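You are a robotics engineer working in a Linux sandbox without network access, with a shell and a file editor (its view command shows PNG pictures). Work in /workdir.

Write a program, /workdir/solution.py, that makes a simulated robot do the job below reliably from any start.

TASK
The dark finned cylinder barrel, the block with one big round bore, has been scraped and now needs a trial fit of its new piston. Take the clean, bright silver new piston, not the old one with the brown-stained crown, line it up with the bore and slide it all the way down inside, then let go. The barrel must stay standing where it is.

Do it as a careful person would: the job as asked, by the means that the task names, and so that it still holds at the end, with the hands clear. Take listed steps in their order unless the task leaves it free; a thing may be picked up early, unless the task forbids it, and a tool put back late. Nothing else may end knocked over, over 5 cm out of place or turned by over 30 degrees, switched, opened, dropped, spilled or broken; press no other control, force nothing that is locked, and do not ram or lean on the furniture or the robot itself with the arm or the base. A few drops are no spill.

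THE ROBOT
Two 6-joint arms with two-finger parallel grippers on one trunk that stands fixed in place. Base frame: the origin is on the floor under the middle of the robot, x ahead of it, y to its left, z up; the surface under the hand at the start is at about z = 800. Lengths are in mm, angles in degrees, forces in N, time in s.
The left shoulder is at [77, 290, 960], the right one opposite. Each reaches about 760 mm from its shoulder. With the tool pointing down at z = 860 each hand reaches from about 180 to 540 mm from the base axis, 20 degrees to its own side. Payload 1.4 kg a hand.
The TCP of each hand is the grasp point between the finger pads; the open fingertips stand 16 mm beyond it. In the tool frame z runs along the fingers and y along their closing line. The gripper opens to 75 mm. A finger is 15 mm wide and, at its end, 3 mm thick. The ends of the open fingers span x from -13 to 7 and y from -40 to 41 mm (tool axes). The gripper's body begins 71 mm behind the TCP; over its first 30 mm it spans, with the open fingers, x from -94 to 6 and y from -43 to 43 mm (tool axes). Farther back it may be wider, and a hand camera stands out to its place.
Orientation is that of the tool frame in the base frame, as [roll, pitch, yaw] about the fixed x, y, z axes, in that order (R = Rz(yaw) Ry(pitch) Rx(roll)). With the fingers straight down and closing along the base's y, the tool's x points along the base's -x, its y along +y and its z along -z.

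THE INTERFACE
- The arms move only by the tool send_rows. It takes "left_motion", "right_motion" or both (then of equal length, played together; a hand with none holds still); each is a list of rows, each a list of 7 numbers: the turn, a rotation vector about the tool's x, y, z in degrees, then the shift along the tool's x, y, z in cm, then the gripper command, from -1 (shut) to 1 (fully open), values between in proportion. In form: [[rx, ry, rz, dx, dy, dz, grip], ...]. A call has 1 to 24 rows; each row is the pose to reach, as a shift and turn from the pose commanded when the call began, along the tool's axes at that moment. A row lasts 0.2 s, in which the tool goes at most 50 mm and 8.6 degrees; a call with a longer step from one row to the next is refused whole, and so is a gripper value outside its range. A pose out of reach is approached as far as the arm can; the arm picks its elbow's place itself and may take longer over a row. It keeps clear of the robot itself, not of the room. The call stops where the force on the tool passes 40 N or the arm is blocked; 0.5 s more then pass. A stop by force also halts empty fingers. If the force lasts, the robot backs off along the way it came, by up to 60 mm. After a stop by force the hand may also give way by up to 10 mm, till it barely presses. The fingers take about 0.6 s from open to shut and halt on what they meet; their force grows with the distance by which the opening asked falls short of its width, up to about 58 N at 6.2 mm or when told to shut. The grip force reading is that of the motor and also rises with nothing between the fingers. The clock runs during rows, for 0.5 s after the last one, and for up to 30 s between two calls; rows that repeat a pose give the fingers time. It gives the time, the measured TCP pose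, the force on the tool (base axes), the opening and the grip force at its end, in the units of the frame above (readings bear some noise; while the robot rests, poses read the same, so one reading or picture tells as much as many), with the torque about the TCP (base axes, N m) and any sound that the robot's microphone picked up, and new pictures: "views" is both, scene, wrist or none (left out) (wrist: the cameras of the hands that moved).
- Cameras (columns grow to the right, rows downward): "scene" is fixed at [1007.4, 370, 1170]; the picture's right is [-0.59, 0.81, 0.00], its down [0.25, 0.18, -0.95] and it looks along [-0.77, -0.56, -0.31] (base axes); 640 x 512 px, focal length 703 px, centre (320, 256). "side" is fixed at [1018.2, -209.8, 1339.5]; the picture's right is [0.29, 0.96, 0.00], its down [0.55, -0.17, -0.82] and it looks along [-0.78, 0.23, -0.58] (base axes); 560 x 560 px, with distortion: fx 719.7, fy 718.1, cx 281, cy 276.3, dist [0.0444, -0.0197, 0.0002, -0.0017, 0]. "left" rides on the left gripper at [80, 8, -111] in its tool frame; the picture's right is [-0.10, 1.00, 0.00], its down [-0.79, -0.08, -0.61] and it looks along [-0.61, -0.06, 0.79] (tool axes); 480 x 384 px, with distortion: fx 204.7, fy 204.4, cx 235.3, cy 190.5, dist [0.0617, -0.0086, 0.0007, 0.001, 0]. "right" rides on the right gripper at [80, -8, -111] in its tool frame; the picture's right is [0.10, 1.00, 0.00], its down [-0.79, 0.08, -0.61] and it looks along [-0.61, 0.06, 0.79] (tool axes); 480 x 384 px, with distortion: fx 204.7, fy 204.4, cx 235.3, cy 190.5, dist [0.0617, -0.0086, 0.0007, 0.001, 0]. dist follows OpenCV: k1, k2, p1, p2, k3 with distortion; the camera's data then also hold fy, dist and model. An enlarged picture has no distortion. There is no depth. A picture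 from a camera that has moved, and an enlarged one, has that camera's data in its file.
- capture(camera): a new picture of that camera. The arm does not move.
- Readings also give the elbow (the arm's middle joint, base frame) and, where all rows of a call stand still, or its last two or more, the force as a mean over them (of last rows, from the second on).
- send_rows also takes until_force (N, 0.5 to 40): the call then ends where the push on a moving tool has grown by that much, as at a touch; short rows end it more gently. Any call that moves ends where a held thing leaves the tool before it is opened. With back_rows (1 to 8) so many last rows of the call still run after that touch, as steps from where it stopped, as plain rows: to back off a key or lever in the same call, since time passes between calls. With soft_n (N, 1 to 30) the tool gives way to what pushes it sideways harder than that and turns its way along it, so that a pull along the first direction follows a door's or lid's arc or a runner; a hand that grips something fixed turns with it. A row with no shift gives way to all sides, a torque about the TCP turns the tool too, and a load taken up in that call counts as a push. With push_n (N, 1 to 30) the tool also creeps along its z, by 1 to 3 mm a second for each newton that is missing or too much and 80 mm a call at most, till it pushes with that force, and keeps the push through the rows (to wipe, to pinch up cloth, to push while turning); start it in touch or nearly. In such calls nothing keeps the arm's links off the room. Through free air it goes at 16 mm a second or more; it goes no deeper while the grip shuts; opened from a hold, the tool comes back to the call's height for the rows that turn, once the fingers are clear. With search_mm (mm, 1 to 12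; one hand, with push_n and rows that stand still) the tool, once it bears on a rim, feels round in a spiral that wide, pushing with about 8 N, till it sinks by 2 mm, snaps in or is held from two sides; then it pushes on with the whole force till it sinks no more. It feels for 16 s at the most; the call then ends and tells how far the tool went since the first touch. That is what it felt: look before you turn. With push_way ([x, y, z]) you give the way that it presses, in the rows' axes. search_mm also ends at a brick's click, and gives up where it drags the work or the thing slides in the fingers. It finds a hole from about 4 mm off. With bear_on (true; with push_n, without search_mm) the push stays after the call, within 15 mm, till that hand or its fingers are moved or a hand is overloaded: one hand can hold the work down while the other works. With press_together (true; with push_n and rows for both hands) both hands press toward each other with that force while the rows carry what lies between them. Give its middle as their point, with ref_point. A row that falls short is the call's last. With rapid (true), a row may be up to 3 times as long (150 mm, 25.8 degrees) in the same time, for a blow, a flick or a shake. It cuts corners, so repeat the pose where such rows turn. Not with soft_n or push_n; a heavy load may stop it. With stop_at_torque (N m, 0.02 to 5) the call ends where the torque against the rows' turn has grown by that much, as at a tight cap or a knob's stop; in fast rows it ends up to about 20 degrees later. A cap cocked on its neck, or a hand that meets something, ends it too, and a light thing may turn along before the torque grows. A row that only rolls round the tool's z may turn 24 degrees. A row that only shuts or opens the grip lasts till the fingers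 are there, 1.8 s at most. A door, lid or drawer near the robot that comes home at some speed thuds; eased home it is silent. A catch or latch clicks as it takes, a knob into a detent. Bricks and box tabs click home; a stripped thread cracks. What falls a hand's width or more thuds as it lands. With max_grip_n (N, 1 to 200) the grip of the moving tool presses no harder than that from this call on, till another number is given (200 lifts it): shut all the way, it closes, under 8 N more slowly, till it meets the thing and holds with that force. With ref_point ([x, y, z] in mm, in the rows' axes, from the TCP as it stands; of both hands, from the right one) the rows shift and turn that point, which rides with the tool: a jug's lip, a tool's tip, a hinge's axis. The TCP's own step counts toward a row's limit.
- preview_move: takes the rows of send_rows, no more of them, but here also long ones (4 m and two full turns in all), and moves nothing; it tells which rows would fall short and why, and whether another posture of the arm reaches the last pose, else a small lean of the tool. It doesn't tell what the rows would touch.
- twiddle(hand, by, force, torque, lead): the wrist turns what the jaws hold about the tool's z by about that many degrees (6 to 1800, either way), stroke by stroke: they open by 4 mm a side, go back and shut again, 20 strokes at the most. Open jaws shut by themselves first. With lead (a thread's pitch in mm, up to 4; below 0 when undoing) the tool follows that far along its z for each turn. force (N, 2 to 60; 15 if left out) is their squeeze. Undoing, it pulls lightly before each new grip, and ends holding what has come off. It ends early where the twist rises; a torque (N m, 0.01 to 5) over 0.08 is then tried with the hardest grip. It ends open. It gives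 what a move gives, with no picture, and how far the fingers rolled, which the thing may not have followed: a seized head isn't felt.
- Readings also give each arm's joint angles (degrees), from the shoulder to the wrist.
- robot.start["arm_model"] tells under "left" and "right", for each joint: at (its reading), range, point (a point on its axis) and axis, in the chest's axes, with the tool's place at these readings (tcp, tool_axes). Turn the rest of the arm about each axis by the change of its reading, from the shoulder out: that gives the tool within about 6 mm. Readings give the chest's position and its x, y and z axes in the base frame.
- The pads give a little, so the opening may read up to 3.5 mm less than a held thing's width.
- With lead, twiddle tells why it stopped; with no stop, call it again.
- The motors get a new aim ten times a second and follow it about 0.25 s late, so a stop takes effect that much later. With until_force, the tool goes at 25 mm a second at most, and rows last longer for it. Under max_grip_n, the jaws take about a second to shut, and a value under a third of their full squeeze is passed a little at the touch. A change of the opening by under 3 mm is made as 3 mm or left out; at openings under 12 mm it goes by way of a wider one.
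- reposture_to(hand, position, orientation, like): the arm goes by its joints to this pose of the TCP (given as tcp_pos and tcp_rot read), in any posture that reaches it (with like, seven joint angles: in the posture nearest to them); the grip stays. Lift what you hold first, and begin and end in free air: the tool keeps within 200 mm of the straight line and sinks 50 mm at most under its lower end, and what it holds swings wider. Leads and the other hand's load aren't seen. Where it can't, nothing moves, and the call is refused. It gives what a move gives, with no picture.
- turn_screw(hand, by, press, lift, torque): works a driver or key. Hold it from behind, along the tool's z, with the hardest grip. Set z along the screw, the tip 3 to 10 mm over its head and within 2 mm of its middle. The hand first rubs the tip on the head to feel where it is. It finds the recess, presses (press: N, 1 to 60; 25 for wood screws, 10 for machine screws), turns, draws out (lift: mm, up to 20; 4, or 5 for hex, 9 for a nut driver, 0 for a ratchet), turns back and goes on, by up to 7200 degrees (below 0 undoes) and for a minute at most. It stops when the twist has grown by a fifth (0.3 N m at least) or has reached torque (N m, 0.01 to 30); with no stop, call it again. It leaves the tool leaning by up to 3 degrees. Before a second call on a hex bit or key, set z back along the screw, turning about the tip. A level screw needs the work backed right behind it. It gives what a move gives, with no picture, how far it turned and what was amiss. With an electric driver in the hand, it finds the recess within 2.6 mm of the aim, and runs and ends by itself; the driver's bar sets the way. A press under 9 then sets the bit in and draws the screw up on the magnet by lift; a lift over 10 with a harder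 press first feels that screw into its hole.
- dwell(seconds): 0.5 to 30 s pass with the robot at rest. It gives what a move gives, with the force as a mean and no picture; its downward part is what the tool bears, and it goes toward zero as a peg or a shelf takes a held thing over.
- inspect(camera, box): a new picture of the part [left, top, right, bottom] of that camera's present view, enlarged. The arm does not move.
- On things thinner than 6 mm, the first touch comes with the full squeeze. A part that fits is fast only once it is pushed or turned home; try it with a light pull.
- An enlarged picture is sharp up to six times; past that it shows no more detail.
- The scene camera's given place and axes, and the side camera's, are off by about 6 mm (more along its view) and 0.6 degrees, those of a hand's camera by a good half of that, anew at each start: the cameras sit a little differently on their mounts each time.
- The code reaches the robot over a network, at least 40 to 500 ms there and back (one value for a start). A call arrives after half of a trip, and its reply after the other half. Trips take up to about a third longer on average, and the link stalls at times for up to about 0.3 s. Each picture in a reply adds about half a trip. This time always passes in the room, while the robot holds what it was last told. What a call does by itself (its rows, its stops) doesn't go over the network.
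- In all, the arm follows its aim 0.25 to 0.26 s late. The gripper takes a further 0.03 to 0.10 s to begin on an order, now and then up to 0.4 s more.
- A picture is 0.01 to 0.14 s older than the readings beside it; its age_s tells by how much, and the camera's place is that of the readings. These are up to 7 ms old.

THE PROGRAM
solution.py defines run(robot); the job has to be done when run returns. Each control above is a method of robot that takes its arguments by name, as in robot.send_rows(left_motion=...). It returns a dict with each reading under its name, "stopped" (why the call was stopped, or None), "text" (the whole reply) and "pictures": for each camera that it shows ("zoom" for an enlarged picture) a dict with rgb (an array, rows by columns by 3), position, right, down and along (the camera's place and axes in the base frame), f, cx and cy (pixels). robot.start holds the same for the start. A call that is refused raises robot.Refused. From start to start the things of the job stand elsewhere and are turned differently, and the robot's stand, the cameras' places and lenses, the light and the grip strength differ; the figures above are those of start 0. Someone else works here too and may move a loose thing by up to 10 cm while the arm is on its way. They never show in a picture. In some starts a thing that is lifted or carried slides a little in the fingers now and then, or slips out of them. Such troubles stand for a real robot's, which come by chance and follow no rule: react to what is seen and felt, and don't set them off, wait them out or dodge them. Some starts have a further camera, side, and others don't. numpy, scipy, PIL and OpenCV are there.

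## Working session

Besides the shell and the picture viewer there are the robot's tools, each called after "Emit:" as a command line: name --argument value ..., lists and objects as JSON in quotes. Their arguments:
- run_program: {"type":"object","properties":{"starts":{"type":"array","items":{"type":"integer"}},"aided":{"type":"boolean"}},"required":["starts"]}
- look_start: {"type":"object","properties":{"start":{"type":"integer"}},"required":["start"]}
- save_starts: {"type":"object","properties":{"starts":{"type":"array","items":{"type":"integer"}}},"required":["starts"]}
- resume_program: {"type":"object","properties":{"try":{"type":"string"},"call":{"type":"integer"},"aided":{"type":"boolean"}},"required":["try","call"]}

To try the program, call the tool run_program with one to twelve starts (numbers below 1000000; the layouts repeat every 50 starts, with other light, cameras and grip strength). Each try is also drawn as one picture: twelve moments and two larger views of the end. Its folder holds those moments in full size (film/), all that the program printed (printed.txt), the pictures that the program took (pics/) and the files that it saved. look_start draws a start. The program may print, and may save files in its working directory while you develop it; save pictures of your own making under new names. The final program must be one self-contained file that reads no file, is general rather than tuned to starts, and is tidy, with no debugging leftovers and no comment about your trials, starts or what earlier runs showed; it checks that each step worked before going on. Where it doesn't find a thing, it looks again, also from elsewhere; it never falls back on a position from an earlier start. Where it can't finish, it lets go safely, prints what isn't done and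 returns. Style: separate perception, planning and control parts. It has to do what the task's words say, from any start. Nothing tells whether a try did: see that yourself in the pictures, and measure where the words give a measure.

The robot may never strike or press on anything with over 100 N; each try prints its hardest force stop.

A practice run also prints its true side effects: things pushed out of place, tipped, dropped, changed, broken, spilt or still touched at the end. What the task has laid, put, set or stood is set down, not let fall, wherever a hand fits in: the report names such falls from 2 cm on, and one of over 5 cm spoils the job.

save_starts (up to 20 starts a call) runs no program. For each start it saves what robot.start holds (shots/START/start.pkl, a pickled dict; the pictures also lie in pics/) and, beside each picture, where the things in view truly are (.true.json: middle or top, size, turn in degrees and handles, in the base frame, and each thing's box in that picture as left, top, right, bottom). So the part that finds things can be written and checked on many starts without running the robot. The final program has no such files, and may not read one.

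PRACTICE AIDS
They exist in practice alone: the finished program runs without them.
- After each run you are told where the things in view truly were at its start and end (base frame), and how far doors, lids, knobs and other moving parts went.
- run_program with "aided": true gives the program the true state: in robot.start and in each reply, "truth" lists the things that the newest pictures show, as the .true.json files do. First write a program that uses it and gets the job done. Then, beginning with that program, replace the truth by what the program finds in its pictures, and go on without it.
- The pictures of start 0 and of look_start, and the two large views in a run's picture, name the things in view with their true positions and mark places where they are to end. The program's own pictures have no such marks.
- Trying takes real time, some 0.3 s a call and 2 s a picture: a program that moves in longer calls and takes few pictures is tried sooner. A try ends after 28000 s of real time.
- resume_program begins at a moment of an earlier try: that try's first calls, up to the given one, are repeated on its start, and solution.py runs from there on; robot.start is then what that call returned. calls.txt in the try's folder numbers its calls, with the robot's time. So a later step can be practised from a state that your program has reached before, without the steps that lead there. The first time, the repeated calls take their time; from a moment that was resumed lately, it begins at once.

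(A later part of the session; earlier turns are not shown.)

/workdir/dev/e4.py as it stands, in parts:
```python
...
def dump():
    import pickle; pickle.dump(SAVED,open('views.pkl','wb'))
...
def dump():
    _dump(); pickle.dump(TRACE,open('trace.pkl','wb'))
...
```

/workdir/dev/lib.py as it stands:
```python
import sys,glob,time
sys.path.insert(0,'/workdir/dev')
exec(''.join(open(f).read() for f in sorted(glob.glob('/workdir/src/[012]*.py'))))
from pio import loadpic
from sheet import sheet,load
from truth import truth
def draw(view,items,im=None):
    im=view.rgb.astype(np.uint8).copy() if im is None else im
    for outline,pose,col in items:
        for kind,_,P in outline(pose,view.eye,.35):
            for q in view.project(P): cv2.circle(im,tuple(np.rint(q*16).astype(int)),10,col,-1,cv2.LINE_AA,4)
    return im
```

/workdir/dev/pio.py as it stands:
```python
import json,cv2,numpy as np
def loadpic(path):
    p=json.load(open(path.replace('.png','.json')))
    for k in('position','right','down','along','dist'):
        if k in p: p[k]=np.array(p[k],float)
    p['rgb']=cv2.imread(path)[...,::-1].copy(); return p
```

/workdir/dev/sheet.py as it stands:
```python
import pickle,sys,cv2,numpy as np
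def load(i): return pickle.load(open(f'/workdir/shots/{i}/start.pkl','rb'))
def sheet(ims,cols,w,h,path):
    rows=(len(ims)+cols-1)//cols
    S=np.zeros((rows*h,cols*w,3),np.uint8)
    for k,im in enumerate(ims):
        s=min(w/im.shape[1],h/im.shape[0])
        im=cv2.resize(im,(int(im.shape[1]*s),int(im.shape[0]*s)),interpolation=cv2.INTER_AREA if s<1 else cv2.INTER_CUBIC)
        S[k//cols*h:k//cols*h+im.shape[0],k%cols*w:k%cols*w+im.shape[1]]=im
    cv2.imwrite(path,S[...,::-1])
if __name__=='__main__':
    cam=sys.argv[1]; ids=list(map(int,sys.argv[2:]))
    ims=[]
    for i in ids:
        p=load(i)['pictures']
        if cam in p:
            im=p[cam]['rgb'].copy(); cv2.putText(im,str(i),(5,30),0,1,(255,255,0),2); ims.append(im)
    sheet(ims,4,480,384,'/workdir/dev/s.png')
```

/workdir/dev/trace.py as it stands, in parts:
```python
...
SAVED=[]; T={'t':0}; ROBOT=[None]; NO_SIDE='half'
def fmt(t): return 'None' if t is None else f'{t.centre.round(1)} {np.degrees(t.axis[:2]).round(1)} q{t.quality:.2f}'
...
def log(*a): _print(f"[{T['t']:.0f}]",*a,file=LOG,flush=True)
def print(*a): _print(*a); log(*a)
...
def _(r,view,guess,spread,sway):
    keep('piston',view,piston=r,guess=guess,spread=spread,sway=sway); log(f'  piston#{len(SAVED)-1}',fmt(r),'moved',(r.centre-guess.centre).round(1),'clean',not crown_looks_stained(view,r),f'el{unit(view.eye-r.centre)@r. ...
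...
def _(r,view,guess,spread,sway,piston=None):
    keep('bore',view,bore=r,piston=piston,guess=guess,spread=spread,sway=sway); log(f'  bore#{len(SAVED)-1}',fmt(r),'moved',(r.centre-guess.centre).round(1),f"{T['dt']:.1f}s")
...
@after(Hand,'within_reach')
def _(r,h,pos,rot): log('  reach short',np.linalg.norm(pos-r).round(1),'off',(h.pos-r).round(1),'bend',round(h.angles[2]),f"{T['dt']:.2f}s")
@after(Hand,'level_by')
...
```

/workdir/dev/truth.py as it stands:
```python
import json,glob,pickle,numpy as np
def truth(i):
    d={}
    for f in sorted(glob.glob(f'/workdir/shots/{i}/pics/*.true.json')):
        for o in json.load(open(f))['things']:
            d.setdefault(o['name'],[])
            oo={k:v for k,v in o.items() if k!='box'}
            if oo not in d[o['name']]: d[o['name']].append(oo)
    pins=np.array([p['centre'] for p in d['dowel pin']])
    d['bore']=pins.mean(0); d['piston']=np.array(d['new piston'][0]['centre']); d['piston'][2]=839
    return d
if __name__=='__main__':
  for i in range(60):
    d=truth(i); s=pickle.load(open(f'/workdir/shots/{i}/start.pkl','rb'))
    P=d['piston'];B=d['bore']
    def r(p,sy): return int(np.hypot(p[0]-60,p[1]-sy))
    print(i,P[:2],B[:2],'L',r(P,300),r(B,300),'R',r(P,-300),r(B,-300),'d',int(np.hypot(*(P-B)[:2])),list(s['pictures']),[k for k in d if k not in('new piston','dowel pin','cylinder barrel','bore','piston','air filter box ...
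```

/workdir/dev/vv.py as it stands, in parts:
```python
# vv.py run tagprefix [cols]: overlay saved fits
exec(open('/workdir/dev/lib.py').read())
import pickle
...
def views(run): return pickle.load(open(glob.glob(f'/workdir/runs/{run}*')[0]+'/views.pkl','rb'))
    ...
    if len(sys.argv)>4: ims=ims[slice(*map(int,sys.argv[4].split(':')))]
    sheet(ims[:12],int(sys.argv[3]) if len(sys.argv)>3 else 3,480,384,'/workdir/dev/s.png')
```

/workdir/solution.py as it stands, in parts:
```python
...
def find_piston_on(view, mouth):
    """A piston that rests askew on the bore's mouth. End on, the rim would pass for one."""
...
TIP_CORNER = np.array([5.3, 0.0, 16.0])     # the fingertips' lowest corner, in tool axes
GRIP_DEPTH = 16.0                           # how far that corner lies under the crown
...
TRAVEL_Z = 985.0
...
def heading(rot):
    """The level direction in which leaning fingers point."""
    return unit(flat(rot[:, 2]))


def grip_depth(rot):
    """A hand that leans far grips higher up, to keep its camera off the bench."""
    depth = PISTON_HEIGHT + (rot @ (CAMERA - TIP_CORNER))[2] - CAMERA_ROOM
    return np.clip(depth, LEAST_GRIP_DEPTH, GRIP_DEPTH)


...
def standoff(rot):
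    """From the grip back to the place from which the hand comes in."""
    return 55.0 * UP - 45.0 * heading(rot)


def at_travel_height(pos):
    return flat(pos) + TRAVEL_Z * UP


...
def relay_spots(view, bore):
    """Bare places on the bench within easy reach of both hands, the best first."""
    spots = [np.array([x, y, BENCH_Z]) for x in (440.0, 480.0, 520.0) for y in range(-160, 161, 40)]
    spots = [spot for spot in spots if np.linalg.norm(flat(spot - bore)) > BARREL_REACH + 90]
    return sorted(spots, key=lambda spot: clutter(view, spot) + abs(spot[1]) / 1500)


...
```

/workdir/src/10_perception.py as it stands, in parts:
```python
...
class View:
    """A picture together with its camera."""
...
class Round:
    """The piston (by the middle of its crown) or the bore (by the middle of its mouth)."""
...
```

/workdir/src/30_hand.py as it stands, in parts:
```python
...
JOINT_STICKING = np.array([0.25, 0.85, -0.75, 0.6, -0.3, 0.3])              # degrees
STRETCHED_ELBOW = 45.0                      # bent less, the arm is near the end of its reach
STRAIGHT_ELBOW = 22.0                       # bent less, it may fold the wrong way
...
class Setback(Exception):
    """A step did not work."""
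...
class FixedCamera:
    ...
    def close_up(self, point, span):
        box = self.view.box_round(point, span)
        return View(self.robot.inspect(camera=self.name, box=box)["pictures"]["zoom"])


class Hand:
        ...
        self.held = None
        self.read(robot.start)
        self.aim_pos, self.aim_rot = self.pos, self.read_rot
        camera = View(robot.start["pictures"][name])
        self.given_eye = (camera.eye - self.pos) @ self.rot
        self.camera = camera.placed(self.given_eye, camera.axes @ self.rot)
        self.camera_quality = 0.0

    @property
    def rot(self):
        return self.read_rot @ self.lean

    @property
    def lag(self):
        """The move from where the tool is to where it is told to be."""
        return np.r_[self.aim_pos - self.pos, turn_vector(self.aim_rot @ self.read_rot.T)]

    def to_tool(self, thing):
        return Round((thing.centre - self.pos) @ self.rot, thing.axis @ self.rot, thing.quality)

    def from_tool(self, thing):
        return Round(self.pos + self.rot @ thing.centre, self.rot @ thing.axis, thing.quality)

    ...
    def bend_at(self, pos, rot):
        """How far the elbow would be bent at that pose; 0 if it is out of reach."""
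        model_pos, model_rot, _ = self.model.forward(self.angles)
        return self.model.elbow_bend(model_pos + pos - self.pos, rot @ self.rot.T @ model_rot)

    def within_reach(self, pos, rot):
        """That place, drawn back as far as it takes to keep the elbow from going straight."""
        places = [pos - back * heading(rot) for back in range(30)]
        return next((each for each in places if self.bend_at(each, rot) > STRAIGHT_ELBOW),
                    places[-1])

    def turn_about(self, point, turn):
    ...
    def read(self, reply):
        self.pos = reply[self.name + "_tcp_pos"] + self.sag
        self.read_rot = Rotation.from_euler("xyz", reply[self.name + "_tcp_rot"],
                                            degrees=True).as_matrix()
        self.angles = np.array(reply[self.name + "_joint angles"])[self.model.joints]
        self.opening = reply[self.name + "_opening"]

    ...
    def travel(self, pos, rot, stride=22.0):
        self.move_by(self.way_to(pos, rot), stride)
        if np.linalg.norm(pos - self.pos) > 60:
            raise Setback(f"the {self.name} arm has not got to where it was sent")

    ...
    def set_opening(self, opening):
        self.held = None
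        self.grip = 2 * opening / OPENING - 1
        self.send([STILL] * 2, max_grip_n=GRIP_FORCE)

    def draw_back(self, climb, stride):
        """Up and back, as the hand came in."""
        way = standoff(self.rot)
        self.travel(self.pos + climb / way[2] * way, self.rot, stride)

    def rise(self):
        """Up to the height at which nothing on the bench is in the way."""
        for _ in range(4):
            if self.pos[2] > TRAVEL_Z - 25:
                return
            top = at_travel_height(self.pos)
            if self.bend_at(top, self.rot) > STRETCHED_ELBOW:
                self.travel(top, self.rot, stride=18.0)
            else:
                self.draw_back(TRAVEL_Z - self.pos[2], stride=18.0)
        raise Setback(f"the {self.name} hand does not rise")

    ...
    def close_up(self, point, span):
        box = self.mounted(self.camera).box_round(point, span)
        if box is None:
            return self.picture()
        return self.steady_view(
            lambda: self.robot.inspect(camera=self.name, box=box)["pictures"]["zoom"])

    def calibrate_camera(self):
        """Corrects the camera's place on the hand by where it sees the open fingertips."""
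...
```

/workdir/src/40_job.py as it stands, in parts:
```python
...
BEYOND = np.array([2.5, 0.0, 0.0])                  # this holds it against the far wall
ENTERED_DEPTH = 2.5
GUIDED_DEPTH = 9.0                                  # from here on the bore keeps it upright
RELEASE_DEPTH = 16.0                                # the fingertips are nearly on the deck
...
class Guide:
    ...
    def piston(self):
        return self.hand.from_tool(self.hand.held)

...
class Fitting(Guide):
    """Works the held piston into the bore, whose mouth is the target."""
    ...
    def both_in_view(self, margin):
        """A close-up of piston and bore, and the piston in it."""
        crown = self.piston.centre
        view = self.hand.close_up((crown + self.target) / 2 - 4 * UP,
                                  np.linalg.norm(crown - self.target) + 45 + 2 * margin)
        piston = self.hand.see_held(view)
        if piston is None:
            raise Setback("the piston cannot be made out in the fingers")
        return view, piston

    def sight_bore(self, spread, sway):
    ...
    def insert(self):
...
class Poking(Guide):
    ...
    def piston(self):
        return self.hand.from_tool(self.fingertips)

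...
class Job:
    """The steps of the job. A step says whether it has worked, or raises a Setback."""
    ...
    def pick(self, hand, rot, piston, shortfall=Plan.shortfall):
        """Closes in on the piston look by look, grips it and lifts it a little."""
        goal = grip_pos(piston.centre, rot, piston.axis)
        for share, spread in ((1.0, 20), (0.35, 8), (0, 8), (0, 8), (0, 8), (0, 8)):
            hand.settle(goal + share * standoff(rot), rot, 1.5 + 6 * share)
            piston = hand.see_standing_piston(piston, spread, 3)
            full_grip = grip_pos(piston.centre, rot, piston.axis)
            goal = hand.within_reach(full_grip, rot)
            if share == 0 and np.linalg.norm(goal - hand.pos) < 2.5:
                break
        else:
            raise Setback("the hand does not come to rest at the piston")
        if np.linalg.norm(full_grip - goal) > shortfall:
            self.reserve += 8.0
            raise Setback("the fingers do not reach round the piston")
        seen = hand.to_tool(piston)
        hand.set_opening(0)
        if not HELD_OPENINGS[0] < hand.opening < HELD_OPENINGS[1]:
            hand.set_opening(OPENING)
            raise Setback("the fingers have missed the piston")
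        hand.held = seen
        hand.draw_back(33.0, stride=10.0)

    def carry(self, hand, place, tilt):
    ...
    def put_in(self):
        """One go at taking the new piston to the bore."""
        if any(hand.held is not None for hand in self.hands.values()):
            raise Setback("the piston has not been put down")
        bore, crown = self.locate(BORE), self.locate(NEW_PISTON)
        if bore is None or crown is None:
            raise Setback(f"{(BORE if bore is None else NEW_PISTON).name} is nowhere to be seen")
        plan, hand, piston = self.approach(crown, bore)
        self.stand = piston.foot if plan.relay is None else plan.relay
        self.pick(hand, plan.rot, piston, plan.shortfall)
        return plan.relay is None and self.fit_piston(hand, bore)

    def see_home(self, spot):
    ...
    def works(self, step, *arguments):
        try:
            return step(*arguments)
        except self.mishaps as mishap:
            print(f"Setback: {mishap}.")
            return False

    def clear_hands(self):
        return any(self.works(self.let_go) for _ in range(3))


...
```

View /workdir/runs/069_start39/film.png

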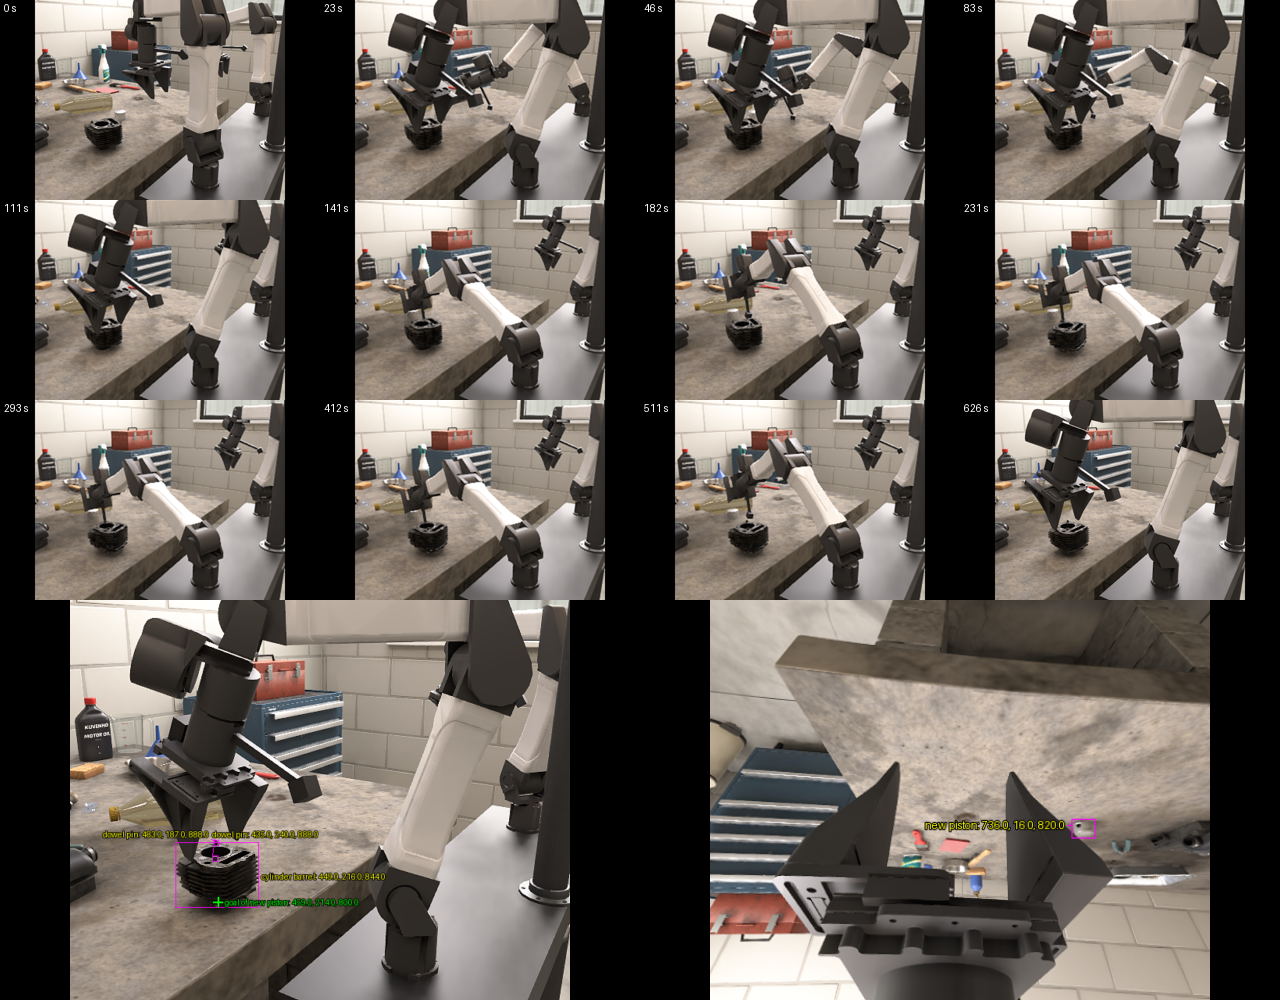

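View /workdir/runs/069_start76/film.png

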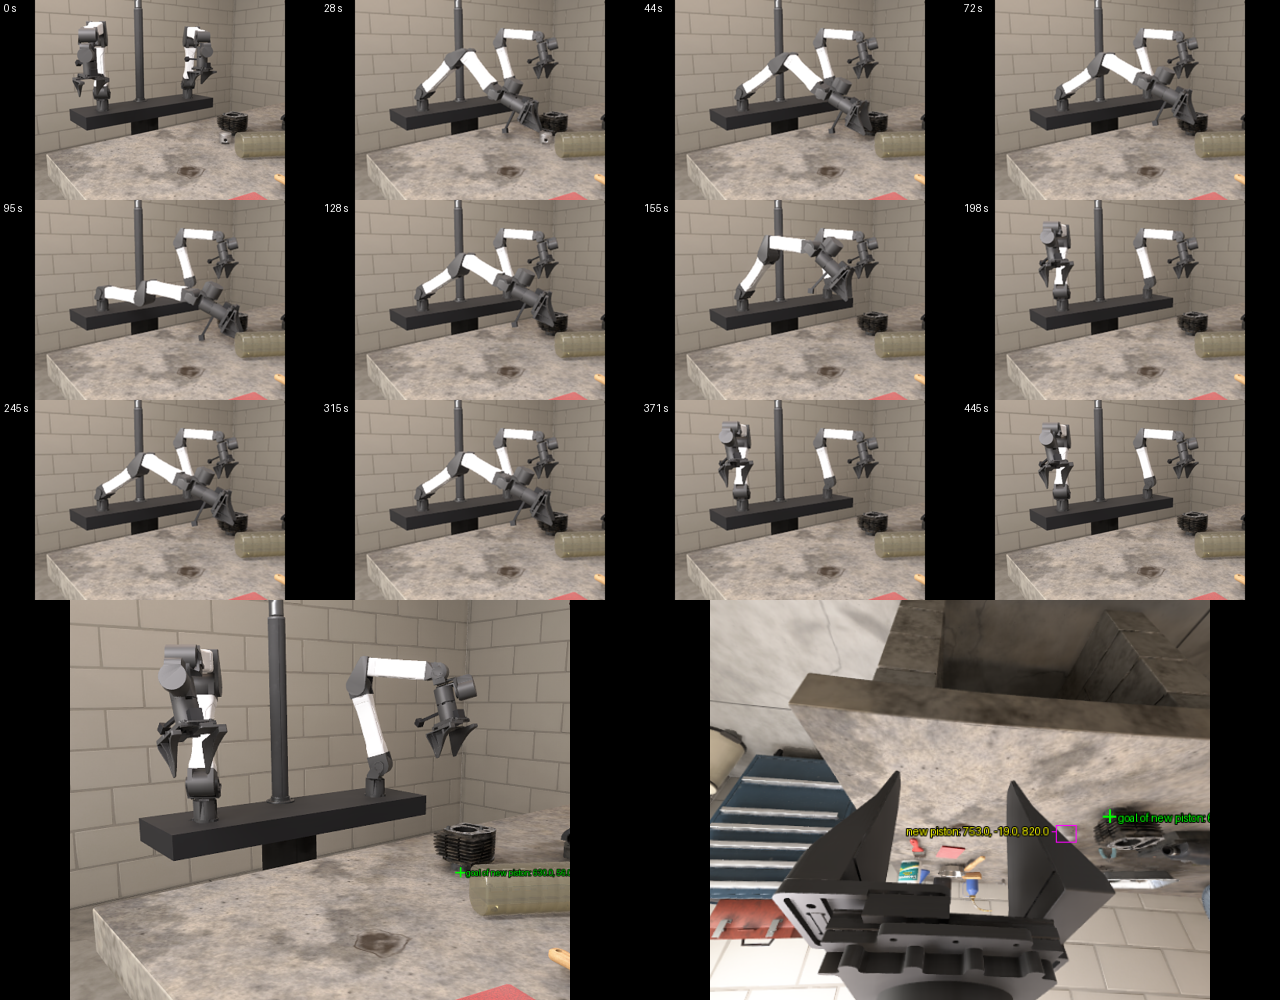

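```bash
cd /workdir && grep -E "LOCATED the barrel|PLAN|Setback" runs/069_start39/log.txt | cut -c1-150; grep -v -E "fingers \[|follow#|bore#" runs/069_start39/log.txt | cut -c1-200 | awk '/PLAN/{n++} n>=1 && n<=4' | head -120
```

```text
[106] LOCATED the barrel's bore [491.66 198.4  888.  ]
[106] PLAN Plan(hand='left', tilt=65, azimuth=np.float64(-23.450818500070838), cost=np.float64(83.28299126752165), relay=array([696.47,   6.65, 800.  
[155] Setback: the hand does not come to rest at the piston.
[166] LOCATED the barrel's bore [489.39 198.89 888.  ]
[166] PLAN Plan(hand='left', tilt=65, azimuth=np.float64(-23.45100860160395), cost=np.float64(83.28553245101413), relay=array([696.47,   6.65, 800.  ]
[197] Setback: the fingers do not reach round the piston.
[208] LOCATED the barrel's bore [468.14 201.91 888.  ]
[208] PLAN Plan(hand='left', tilt=65, azimuth=np.float64(-23.451305056497805), cost=np.float64(83.06309959659524), relay=array([696.49,   6.64, 800.  
[241] Setback: the fingers do not reach round the piston.
[251] LOCATED the barrel's bore [464.3  201.79 888.  ]
[251] PLAN Plan(hand='left', tilt=65, azimuth=np.float64(-23.45090280476551), cost=np.float64(83.02737789458882), relay=array([696.47,   6.65, 800.  ]
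[303] Setback: the hand does not come to rest at the piston.
[315] LOCATED the barrel's bore [464.27 201.82 888.  ]
[315] PLAN Plan(hand='left', tilt=65, azimuth=np.float64(-23.450880916579482), cost=np.float64(83.03006882106749), relay=array([696.47,   6.65, 800.  
[361] Setback: the hand does not come to rest at the piston.
[372] LOCATED the barrel's bore [463.51 201.84 888.  ]
[372] PLAN Plan(hand='left', tilt=65, azimuth=np.float64(-23.450635406669313), cost=np.float64(83.01438253522707), relay=array([696.47,   6.66, 800.  
[424] Setback: the hand does not come to rest at the piston.
[434] LOCATED the barrel's bore [463.56 201.81 888.  ]
[434] PLAN Plan(hand='left', tilt=65, azimuth=np.float64(-23.450911063089645), cost=np.float64(83.03402025524866), relay=array([696.47,   6.65, 800.  
[485] Setback: the hand does not come to rest at the piston.
[496] LOCATED the barrel's bore [461.41 201.98 888.  ]
[496] PLAN Plan(hand='left', tilt=65, azimuth=np.float64(-23.450980245372406), cost=np.float64(83.03220118280655), relay=array([696.47,   6.65, 800.  
[526] Setback: the fingers do not reach round the piston.
[536] LOCATED the barrel's bore [459.73 202.03 888.  ]
[536] PLAN Plan(hand='left', tilt=65, azimuth=np.float64(-23.450876891413824), cost=np.float64(83.03337507274341), relay=array([696.47,   6.65, 800.  
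[580] Setback: the fingers do not reach round the piston.
[590] LOCATED the barrel's bore [459.72 202.04 888.  ]
[590] PLAN Plan(hand='left', tilt=65, azimuth=np.float64(-23.450978543792193), cost=np.float64(83.04121559670433), relay=array([696.48,   6.65, 800.  
[615] Setback: the fingers do not reach round the piston.
[106] PLAN Plan(hand='left', tilt=65, azimuth=np.float64(-23.450818500070838), cost=np.float64(83.28299126752165), relay=array([696.47,   6.65, 800.  ]), shortfall=7.5) [736.47   6.65 838.  ] [491.66 
[118]   TRAVEL miss 5.3 [3.2 1.9 3.8] bend 53
[118]   piston#16 [734.5  23.1 825.1] [ 2.4 -1.4] q0.76 moved [ -1.9  16.4 -12.9] clean True el0.51 1.0s
[118]   lean [ 0.2 -2.8 -0.2] sag 6.8
[123]   piston#17 [744.2  16.6 836.5] [0.  0.6] q0.67 moved [ 2.8 -2.7 -1.5] clean True el0.17 0.1s
[123]   lean [-0.1 -2.5  0.3] sag 8.4
[123]   reach short 3.0 off [-45.9  15.6  56.4] bend 59 0.03s
[129]   piston#18 [744.9  15.2 839.5] [0.  0.1] q0.61 moved [ 0.7 -2.1  1.5] clean True el-0.09 0.2s
[129]   lean [-0.1 -2.5  0.4] sag 7.0
[129]   reach short 5.0 off [-14.8   8.8   9.1] bend 42 0.06s
[136]   piston#19 [751.6   9.5 837.2] [ 0.3 -0.2] q0.53 moved [ 6.7 -5.7 -0.8] clean True el-0.18 1.4s
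[136]   lean [-0.1 -2.9  0.4] sag 7.6
[136]   reach short 15.0 off [ 4.1  1.5 -2.1] bend 20 0.11s
[142]   piston#20 [748.4   9.2 838.2] [-0.1 -0.1] q0.56 moved [-3.2 -0.3  0.2] clean True el-0.17 1.6s
[142]   lean [-0.  -2.9  0.3] sag 7.5
[142]   reach short 12.0 off [-1.6  1.3 -2.4] bend 28 0.09s
[149]   piston#21 [749.8   8.7 838.2] [-0.1  0.1] q0.55 moved [ 1.5 -0.5  0.2] clean True el-0.14 1.4s
[149]   lean [-0.1 -2.8  0.3] sag 7.2
[149]   reach short 13.0 off [ 0.2 -1.2  4.6] bend 26 0.11s
[155]   piston#22 [750.3  10.3 838.2] [-0.2  0.1] q0.56 moved [0.4 1.6 0.2] clean True el-0.13 1.3s
[155]   lean [-0.1 -2.5  0.4] sag 7.1
[155]   reach short 12.0 off [ 0.2 -1.3  6.1] bend 24 0.10s
[155] Setback: the hand does not come to rest at the piston.
[161]   TRAVEL miss 19.7 [ -2.6  -1.1 -19.5] bend 80
[166]   TRAVEL miss 16.6 [ 2.2  0.4 16.4] bend 109
[166] LOCATED the barrel's bore [489.39 198.89 888.  ]
[166]   piston#24 [735.8   7.3 836. ] [-0.1  0.2] q0.71 moved [ 0.8 -0.2 -2. ] clean True el0.83 0.2s
[166] LOCATED the new piston [736.47   6.65 838.  ]
[166] PLAN Plan(hand='left', tilt=65, azimuth=np.float64(-23.45100860160395), cost=np.float64(83.28553245101413), relay=array([696.47,   6.65, 800.  ]), shortfall=7.5) [736.47   6.65 838.  ] [489.39 1
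[177]   TRAVEL miss 5.7 [-1.3  1.9  5.2] bend 48
[177]   piston#25 [741.1  21.1 838.3] [-0.1 -0.7] q0.75 moved [ 4.7 14.5  0.3] clean True el0.51 1.1s
[177]   lean [ 0.4 -2.7 -0.1] sag 6.5
[182]   piston#26 [744.   16.6 836.1] [0.  0.6] q0.69 moved [ 3.1 -2.7 -1.9] clean True el0.18 0.1s
[182]   lean [ 0.1 -2.5  0.4] sag 8.5
[182]   reach short 3.0 off [-41.4  14.7  60.1] bend 58 0.02s
[185]   piston#27 [745.1  14.9 838.5] [0.1 0.1] q0.58 moved [ 1.1 -2.4  0.5] clean True el-0.05 0.2s
[185]   lean [ 0.1 -2.5  0.5] sag 8.0
[185]   reach short 5.0 off [-12.9   8.5  17.3] bend 42 0.04s
[191]   piston#28 [751.5   8.6 838.7] [ 0.3 -0.3] q0.54 moved [ 6.4 -6.3  0.7] clean True el-0.17 1.3s
[191]   lean [ 0.1 -2.9  0.4] sag 7.1
[191]   reach short 15.0 off [ 1.2  2.7 -2.3] bend 20 0.11s
[197]   piston#29 [751.2   8.4 838.4] [-0.2  0.2] q0.54 moved [-0.3 -0.2  0.4] clean True el-0.16 1.5s
[197]   lean [ 0.1 -2.7  0.4] sag 6.8
[197]   reach short 14.0 off [-0.1 -0.2 -1.1] bend 21 0.11s
[197] Setback: the fingers do not reach round the piston.
[203]   TRAVEL miss 14.5 [ -4.4  -1.4 -13.7] bend 81
[208]   TRAVEL miss 15.8 [ 4.6 -1.9 15. ] bend 109
[208] LOCATED the barrel's bore [468.14 201.91 888.  ]
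[208]   piston#31 [735.8   7.2 836.1] [-0.1  0.2] q0.70 moved [ 0.8 -0.3 -1.9] clean True el0.83 0.1s
[208] LOCATED the new piston [736.49   6.64 838.  ]
[208] PLAN Plan(hand='left', tilt=65, azimuth=np.float64(-23.451305056497805), cost=np.float64(83.06309959659524), relay=array([696.49,   6.64, 800.  ]), shortfall=7.5) [736.49   6.64 838.  ] [468.14 
[219]   TRAVEL miss 7.5 [-2.   3.8  6.2] bend 48
[219]   piston#32 [741.4  20.2 838.6] [-0.2 -0.6] q0.77 moved [ 4.9 13.5  0.6] clean True el0.51 1.0s
[219]   lean [ 0.5 -2.7 -0. ] sag 6.2
[224]   piston#33 [743.9  16.3 836. ] [0.  0.6] q0.69 moved [ 3.1 -2.3 -2. ] clean True el0.17 0.1s
[224]   lean [ 0.3 -2.5  0.5] sag 8.3
[224]   reach short 3.0 off [-41.7  16.3  57.8] bend 58 0.02s
[228]   piston#34 [744.6  15.  838.3] [-0.  0.] q0.61 moved [ 0.6 -2.1  0.3] clean True el-0.05 0.2s
[228]   lean [ 0.3 -2.5  0.5] sag 8.1
[228]   reach short 5.0 off [-12.2   6.9  18.4] bend 42 0.04s
[234]   piston#35 [749.9  10.4 838.5] [ 0.2 -0.1] q0.57 moved [ 5.4 -4.6  0.5] clean True el-0.14 1.3s
[234]   lean [ 0.3 -2.7  0.5] sag 7.6
[234]   reach short 12.0 off [1.6 2.4 5.8] bend 27 0.09s
[241]   piston#36 [752.1   9.1 838.7] [-0.  -0.1] q0.57 moved [ 2.1 -1.2  0.7] clean True el-0.16 1.4s
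[241]   lean [ 0.3 -2.7  0.5] sag 6.8
[241]   reach short 15.0 off [1.8 0.5 1. ] bend 21 0.11s
[241] Setback: the fingers do not reach round the piston.
[246]   TRAVEL miss 13.8 [ -3.4  -3.2 -13. ] bend 81
[251]   TRAVEL miss 16.7 [ 5.1  0.6 15.9] bend 108
[251] LOCATED the barrel's bore [464.3  201.79 888.  ]
[251]   piston#38 [735.8   7.3 836. ] [-0.1  0.2] q0.71 moved [ 0.8 -0.2 -2. ] clean True el0.83 0.2s
[251] LOCATED the new piston [736.47   6.65 838.  ]
[251] PLAN Plan(hand='left', tilt=65, azimuth=np.float64(-23.45090280476551), cost=np.float64(83.02737789458882), relay=array([696.47,   6.65, 800.  ]), shortfall=7.5) [736.47   6.65 838.  ] [464.3  2
[262]   TRAVEL miss 3.2 [-0.9  2.1  2.2] bend 49
[262]   piston#39 [741.   19.4 838.8] [-0.2 -0.5] q0.75 moved [ 4.5 12.8  0.8] clean True el0.50 1.5s
[262]   lean [ 0.6 -2.8  0.1] sag 6.0
[268]   piston#40 [743.7  16.1 835.9] [-0.   0.6] q0.69 moved [ 3.1 -2.  -2.1] clean True el0.17 0.2s
[268]   lean [ 0.4 -2.5  0.5] sag 8.3
[268]   reach short 3.0 off [-45.3  17.6  57.3] bend 59 0.04s
[272]   piston#41 [744.7  15.1 838.3] [0.1 0.1] q0.61 moved [ 1.  -1.6  0.3] clean True el-0.04 0.2s
[272]   lean [ 0.4 -2.6  0.6] sag 7.9
[272]   reach short 5.0 off [-12.4   7.1  20.1] bend 42 0.06s
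[280]   piston#42 [750.8  11.1 838.1] [ 0.4 -0.2] q0.54 moved [ 6.1 -4.   0.1] clean True el-0.19 1.4s
[280]   lean [ 0.4 -3.   0.6] sag 7.7
[280]   reach short 13.0 off [ 4.5  0.1 -0.6] bend 19 0.10s
[287]   piston#43 [738.9  13.7 837.6] [-0.3  0.1] q0.51 moved [-11.9   2.6  -0.4] clean True el-0.15 2.2s
[287]   lean [ 0.4 -2.7  0.5] sag 8.1
[287]   reach short 0.0 off [1.7 2.6 2.9] bend 17 0.00s
[294]   piston#44 [749.5   9.4 839.2] [ 0.1 -0. ] q0.57 moved [10.6 -4.3  1.2] clean True el-0.18 2.2s
[294]   lean [ 0.4 -2.8  0.5] sag 6.9
[294]   reach short 12.0 off [-0.6 -0.6 -5.2] bend 18 0.10s
[303]   piston#45 [737.6  15.9 836.8] [-0.2  0.2] q0.59 moved [-11.9   6.4  -1.2] clean True el-0.10 0.9s
[303]   lean [ 0.4 -2.5  0.6] sag 8.1
[303]   reach short 0.0 off [ 2.5 -2.1 11.3] bend 17 0.00s
[303] Setback: the hand does not come to rest at the piston.
[308]   TRAVEL miss 29.2 [ -5.5   1.3 -28.7] bend 79
[310]   TRAVEL miss 4.2 [ 2.8 -0.8  3. ] bend 74
[315]   TRAVEL miss 10.8 [ 0.8  1.  10.7] bend 110
[315] LOCATED the barrel's bore [464.27 201.82 888.  ]
[315]   piston#47 [735.8   7.3 836. ] [-0.1  0.2] q0.71 moved [ 0.8 -0.2 -2. ] clean True el0.83 0.2s
[315] LOCATED the new piston [736.47   6.65 838.  ]
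```

```bash
cd /workdir && grep -v -E "fingers \[|follow#|bore#|LOCATED the barrel" runs/069_start76/log.txt | cut -c1-200 | awk '/PLAN/{n++} n>=1 && n<=2' | head -60
```

```text
[54] PLAN Plan(hand='right', tilt=65, azimuth=np.float64(34.194908264544424), cost=np.float64(160.270754914267), relay=array([702.26, -21.43, 800.  ]), shortfall=7.5) [742.26 -21.43 838.  ] [619.48  5
[65]   TRAVEL miss 8.9 [ 1.9 -2.5  8.3] bend 49
[65]   piston#12 [757.6  -9.7 856. ] [-3.8  0.8] q0.69 moved [15.4 11.8 18. ] clean True el0.49 1.5s
[65]   lean [-1.8  2.7  2.1] sag -11.3
[72]   piston#13 [748.7 -12.2 842.2] [-0.7  0.3] q0.72 moved [ 0.5 -4.5  4.2] clean True el0.17 0.9s
[72]   lean [-2.1  3.1  2.7] sag -15.1
[72]   reach short 0.0 off [-34.7 -19.7  55.7] bend 58 0.00s
[75]   piston#14 [749.1 -11.4 838.3] [0.3 0.1] q0.63 moved [1.1 0.4 0.3] clean True el-0.04 0.2s
[75]   lean [-2.1  2.8  2.7] sag -15.6
[75]   reach short 0.0 off [-14.1 -10.2  18.5] bend 46 0.01s
[82]   piston#15 [759.6  -7.7 837.7] [ 0.1 -0.2] q0.52 moved [10.4  3.7 -0.3] clean True el-0.17 1.4s
[82]   lean [-2.   2.8  2.5] sag -15.3
[82]   reach short 11.0 off [-5.5  1.8 -9.4] bend 22 0.13s
[88]   piston#16 [760.9 -11.6 838.5] [-0.1  0.1] q0.51 moved [ 1.4 -3.9  0.5] clean True el-0.17 1.9s
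[88]   lean [-2.   2.8  2.6] sag -15.8
[88]   reach short 11.0 off [-1.6  5.  -3.8] bend 22 0.10s
[95]   piston#17 [759.3 -12.5 838.5] [-0.1  0. ] q0.48 moved [-1.6 -0.9  0.5] clean True el-0.17 1.5s
[95]   lean [-2.   2.9  2.6] sag -16.3
[95]   reach short 9.0 off [-0.1 -2.6 -5.3] bend 23 0.06s
[100]   piston#18 [761.1  -9.9 837.4] [ 0.1 -0.1] q0.49 moved [ 1.8  2.6 -0.6] clean True el-0.17 1.5s
[100]   lean [-2.   2.8  2.5] sag -15.8
[100]   reach short 11.0 off [-1.5 -3.  -7.2] bend 20 0.09s
[100] Setback: the hand does not come to rest at the piston.
[106]   TRAVEL miss 5.2 [ 2.4  4.  -2.3] bend 78
[110]   TRAVEL miss 3.3 [-2.1 -2.3  1.1] bend 110
[110]   piston#20 [743.3 -20.3 834.9] [ 0.3 -0.1] q0.75 moved [-1.7 -2.8 -3.1] clean True el0.73 0.7s
[110] LOCATED the new piston [742.26 -21.43 838.  ]
[110] PLAN Plan(hand='right', tilt=65, azimuth=np.float64(34.19511452363115), cost=np.float64(160.27719288146469), relay=array([702.26, -21.43, 800.  ]), shortfall=7.5) [742.26 -21.43 838.  ] [619.49 
[121]   TRAVEL miss 8.3 [ 0.1 -3.4  7.5] bend 54
[121]   piston#21 [747.1  -7.9 834. ] [ 0.3 -0.2] q0.68 moved [ 4.8 13.5 -4. ] clean True el0.51 1.0s
[121]   lean [-1.8  2.6  2.2] sag -12.2
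[128]   piston#22 [748.9 -11.1 842. ] [-0.7  0.2] q0.67 moved [ 1.  -2.8  4. ] clean True el0.14 0.6s
[128]   lean [-2.   3.1  2.7] sag -15.8
[128]   reach short 0.0 off [-35.9 -21.5  47.5] bend 58 0.00s
[132]   piston#23 [748.9 -11.4 837.8] [0.1 0. ] q0.63 moved [ 0.6 -0.5 -0.2] clean True el-0.02 0.1s
[132]   lean [-2.   3.   2.7] sag -15.6
[132]   reach short 0.0 off [-14.   -7.9  20.9] bend 44 0.00s
[137]    REPLY stopped in row 2 (right hand): the force on the tool passed its limit at 40 N (the readings are from after the stop); the commanded pose is now the measured one ['stops so far: 1, the h
[137] Setback: the right arm was stopped: stopped in row 2 (right hand): the force on the tool passed its limit at 40 N (the readings are from after the stop); the commanded pose is now the measured o
[140]    REPLY None ['stops so far: 1, the hardest at 40 N'] [648.7, -79.2, 992.3] 75.0
[140]   TRAVEL miss 9.8 [ 4.3  3.  -8.3] bend 76
[145]    REPLY None ['stops so far: 1, the hardest at 40 N'] [247.6, -420.4, 1035.7] 75.0
[145]   TRAVEL miss 10.4 [-2.4 -0.4 10.1] bend 108
[145]   piston#25 [743.2 -20.3 834.9] [ 0.3 -0.1] q0.75 moved [-1.8 -2.8 -3.1] clean True el0.73 0.8s
[145] LOCATED the new piston [742.24 -21.45 838.  ]
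```

```bash
cd /workdir && cat dev/vv.py; python - <<'E'
import pickle,sys
sys.path.insert(0,'dev')
exec(open('dev/lib.py').read())
S=pickle.load(open('runs/069_start39/views.pkl','rb'))
ims=[]
for k in (41,42,43,44,45,19):
    s=S[k]; v=View.__new__(View)
    v.rgb=s['rgb'].astype(np.float32); v.eye=s['eye']; v.axes=s['axes']; v.focal=s['focal']; v.middle=s['middle']; v.lens=s['lens']; v.size=np.array(v.rgb.shape[1::-1])
    im=draw(v,[(piston_outline,Round(*s['piston']),(0,255,0))])
    cv2.putText(im,f"{k} {s['piston'][0].round(0)} eye {s['eye'].round(0)}",(5,15),0,0.45,(255,0,0),1)
    ims.append(cv2.resize(im,(560,448)))
cv2.imwrite('dev/s.png',np.vstack([np.hstack(ims[:3]),np.hstack(ims[3:])])[...,::-1])
E
```

```text
# vv.py run tagprefix [cols]: overlay saved fits
exec(open('/workdir/dev/lib.py').read())
import pickle
def mkview(s):
    v=View.__new__(View); v.rgb=s['rgb'].astype(np.float32); v.eye=s['eye']; v.axes=s['axes']; v.focal=s['focal']; v.middle=s['middle']; v.lens=s['lens']; v.size=np.array(v.rgb.shape[1::-1]); return v
def views(run): return pickle.load(open(glob.glob(f'/workdir/runs/{run}*')[0]+'/views.pkl','rb'))
if __name__=='__main__':
    ims=[]
    for k,s in enumerate(views(sys.argv[1])):
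        if not any(s['tag'].startswith(t) for t in sys.argv[2].split(',')): continue
        v=mkview(s); items=[]
        if s.get('piston') is not None: items.append((piston_outline,Round(*s['piston']),(255,0,0)))
        if s.get('bore') is not None: items.append((bore_outline,Round(*s['bore']),(0,255,0)))
        im=draw(v,items); cv2.putText(im,f"{k} {s['tag']}",(5,18),0,.6,(255,255,0),1); ims.append(im)
        print(k,s['tag'],v.eye.round(1),[(n,s[n][0].round(1),np.degrees(s[n][1][:2]).round(1),round(s[n][2],2)) for n in('piston','bore') if s.get(n) is not None])
    if len(sys.argv)>4: ims=ims[slice(*map(int,sys.argv[4].split(':')))]
    sheet(ims[:12],int(sys.argv[3]) if len(sys.argv)>3 else 3,480,384,'/workdir/dev/s.png')
```

View /workdir/dev/s.png

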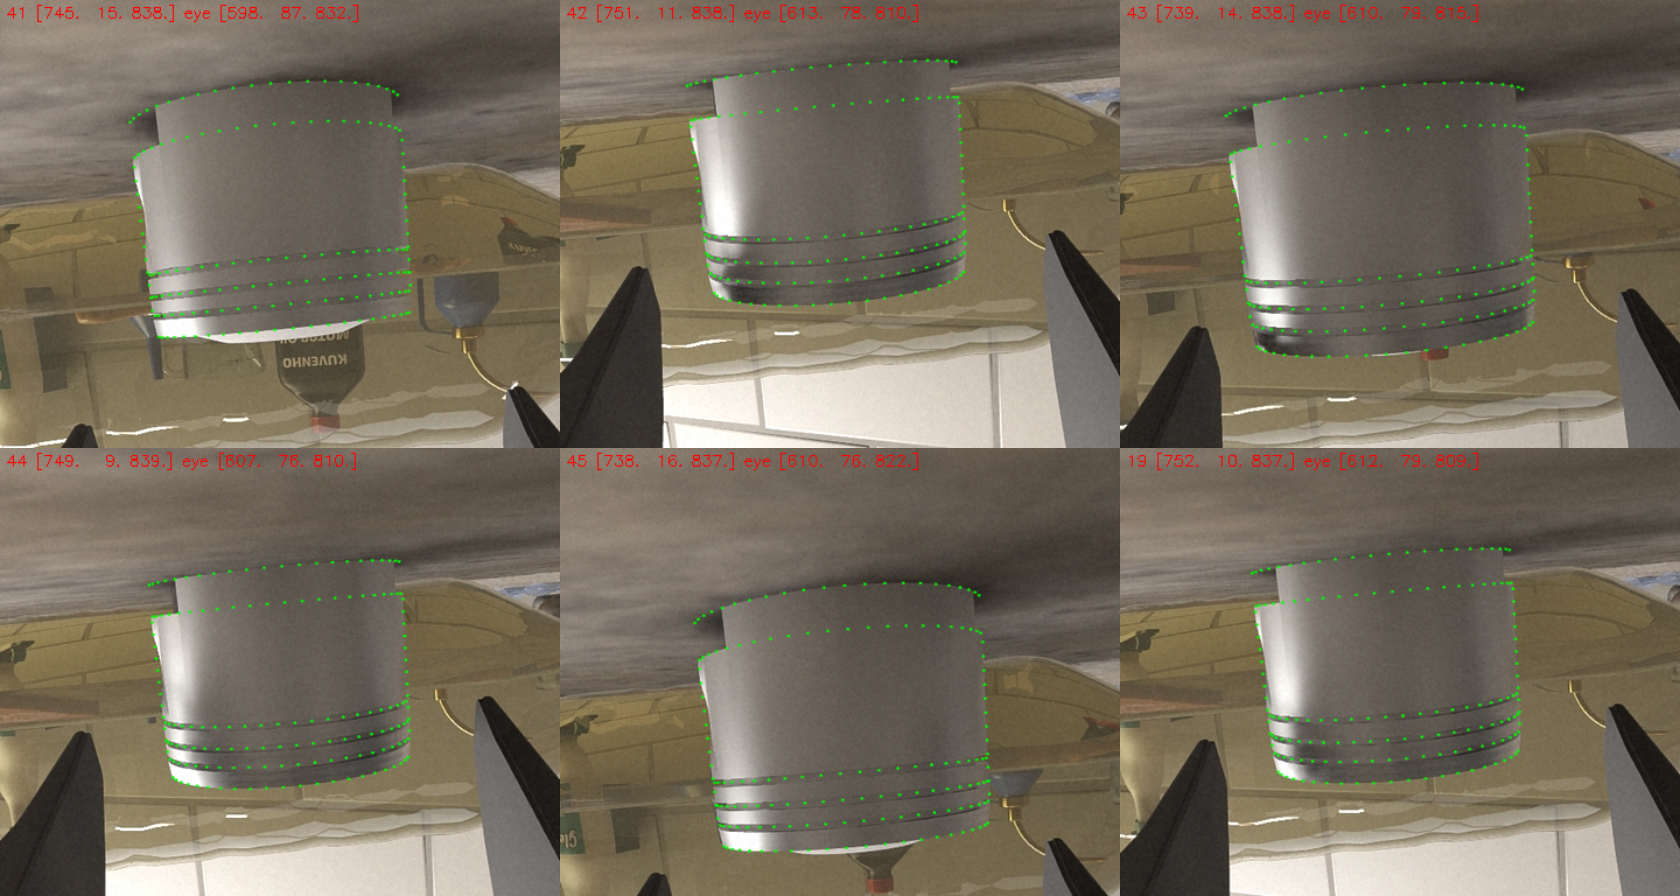

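```bash
cd /workdir && python - <<'E'
import pickle,sys
sys.path.insert(0,'dev')
exec(open('dev/lib.py').read())
np.set_printoptions(precision=3,suppress=True)
S=pickle.load(open('runs/069_start39/views.pkl','rb'))
tips={42:[(80,268),(492,232)],43:[(80,327),(508,290)],44:[(80,735-448),(485,700-448)],19:[(86,742-448),(496,707-448)]}
for k,t in tips.items():
    s=S[k]; sc=s['rgb'].shape[1]/560
    n=(np.array(t)*sc-s['middle'])/s['focal']
    c=(s['piston'][0]-s['eye'])@s['axes'].T
    print(k,s['focal'],s['middle'],n.ravel(),'piston in camera',c,np.linalg.norm(c))
E
grep -n "chest" runs/069_start39/calls.txt | head -3; sed -n 150,200p runs/069_start39/calls.txt | tr '\n' ';'
```

```text
42 [669.8 669.8] [231.5 274.4] [-0.243 -0.067  0.284 -0.113] piston in camera [  1.48   -8.857 155.202] 155.4615333439065
43 [692.6 692.6] [236.2 327.2] [-0.242 -0.068  0.288 -0.114] piston in camera [ -0.345  -9.674 145.639] 145.95989050958684
44 [648.7 648.7] [228.8 287.3] [-0.247 -0.064  0.288 -0.11 ] piston in camera [  4.671  -4.714 159.677] 159.81514181314486
19 [659.7 659.7] [234.8 295.2] [-0.244 -0.065  0.289 -0.111] piston in camera [  0.646  -7.756 158.632] 158.82256473313706
150 251.0 s send_rows;151 251.2 s capture;152 252.6 s inspect;153 253.0 s capture;154 255.7 s inspect;155 262.3 s send_rows;156 262.6 s inspect;157 267.8 s send_rows;158 268.0 s inspect;159 270.8 s send_rows;160 272.3 s send_rows;161 272.6 s inspect;162 274.9 s send_rows;163 276.7 s send_rows;164 278.9 s send_rows;165 279.1 s inspect;166 280.5 s dwell;167 280.8 s inspect;168 283.9 s send_rows;169 285.5 s send_rows;170 287.0 s send_rows;171 287.3 s inspect;172 291.2 s send_rows;173 292.8 s send_rows;174 294.3 s send_rows;175 294.6 s inspect;176 298.5 s send_rows;177 300.2 s send_rows;178 301.7 s send_rows;179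 302.0 s inspect;180 303.4 s dwell;181 303.6 s inspect;182 308.1 s send_rows;183 309.8 s send_rows;184 314.8 s send_rows;185 315.0 s capture;186 316.5 s inspect;187 317.0 s capture;188 319.5 s inspect;189 326.0 s send_rows;190 326.3 s inspect;191 331.1 s send_rows;192 331.4 s inspect;193 333.8 s send_rows;194 334.0 s inspect;195 336.5 s send_rows;196 338.7 s send_rows;197 341.0 s send_rows;198 341.3 s inspect;199 342.7 s dwell;200 342.9 s inspect;
```

```bash
cd /workdir && python - <<'E'
def sub(path, pairs):
    s=open(path).read()
    for a,b in pairs:
        assert s.count(a)==1,(path,a,s.count(a))
        s=s.replace(a,b)
    open(path,'w').write(s)
sub('src/30_hand.py',[
('''    def within_reach(self, pos, rot):
        """That place, drawn back as far as it takes to keep the elbow from going straight."""
        places = [pos - back * heading(rot) for back in range(30)]
        return next((each for each in places if self.bend_at(each, rot) > STRAIGHT_ELBOW),
                    places[-1])
''','''    def within_reach(self, pos, rot, bend):
        """That place, drawn back as far as it takes for the elbow to keep that bend."""
        for back in np.r_[0:16, 16:81:4]:
            place = pos - back * heading(rot)
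            if self.bend_at(place, rot) > bend:
                break
        return place
'''),
('''    def draw_back(self, climb, stride):
        """Up and back, as the hand came in."""
        way = standoff(self.rot)
        self.travel(self.pos + climb / way[2] * way, self.rot, stride)

''',''),
('''            top = at_travel_height(self.pos)
            if self.bend_at(top, self.rot) > STRETCHED_ELBOW:
                self.travel(top, self.rot, stride=18.0)
            else:
                self.draw_back(TRAVEL_Z - self.pos[2], stride=18.0)
''','''            top = self.within_reach(at_travel_height(self.pos), self.rot, STRETCHED_ELBOW)
            self.travel(top, self.rot, stride=18.0)
'''),
('STRETCHED_ELBOW = 45.0 ','STRETCHED_ELBOW = 38.0 '),
('''    def to_tool(self, thing):
''','''    @property
    def hold(self):
        """How far under the held piston's crown the fingertips reach."""
        return (self.held.centre - TIP_CORNER) @ self.held.axis

    def to_tool(self, thing):
'''),
])
sub('src/40_job.py',[
('hand.within_reach(full_grip, rot)','hand.within_reach(full_grip, rot, STRAIGHT_ELBOW)'),
('        hand.draw_back(33.0, stride=10.0)\n','        hand.travel(hand.pos + 0.6 * standoff(rot), rot, stride=10.0)\n'),
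('''        return view, piston
''','''        if self.hand.hold < LEAST_HOLD:
            raise Setback("the piston has slid too far down in the fingers")
        return view, piston
'''),
('''ENTERED_DEPTH = 2.5
''','''LEAST_HOLD = 6.0                                    # in a shallower grip the piston swivels
ENTERED_DEPTH = 2.5
'''),
('''        self.stand = piston.foot if plan.relay is None else plan.relay
''','''        self.stand = piston.foot if plan.relay is None else plan.relay
        if plan.relay is None and grip_depth(plan.rot) < GRIP_DEPTH:
            self.stand = relay_spots(self.cameras[0].view, bore)[0]
'''),
])
sub('dev/trace.py',[("def _(r,h,pos,rot): log('  reach short'","def _(r,h,pos,rot,bend): log('  reach short'")])
E
awk '$2>284 && $2<300' runs/069_start75/calls.txt
cat > dev/m33.py <<'E'
# resume with a piston wedged proud of the deck: try pokes at other spots
def run(robot):
    s=pickle.load(open('/workdir/shots/25/start.pkl','rb')) if 0 else None
    print([k for k in robot.start])
    pics={c:robot.capture(camera=c)['pictures'][c] for c in ('left','right','scene')}
    robot.start['pictures']=pics
    job=Job(robot); hand=job.hands['right']; hand.grip=0.52
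    mouth=np.array([492.3,131.,888.])
    hand.set_opening(75); hand.calibrate_camera()
    job.fitting=Fitting.__new__(Fitting); job.fitting.hand=hand; job.fitting.target=mouth
    p=find_piston_on(hand.close_up(mouth,140),mouth); print('on',fmt(p))
    for spot in ([-17,0,0],[-20,0,0],[-14,12,0],[-14,-12,0],[18,0,0]):
        if job.works(job.see_home,np.array(spot,float)): print('home before',spot); break
    job.clear_hands()
    pickle.dump(SAVED,open('views.pkl','wb'))
E
cat src/*.py dev/trace.py dev/m33.py > solution.py
```

```text
129 285.8 s send_rows
130 288.3 s send_rows
131 289.4 s send_rows
132 291.5 s send_rows
133 294.2 s send_rows
134 294.4 s inspect
135 297.7 s send_rows
136 299.5 s send_rows
137 299.7 s inspect
```

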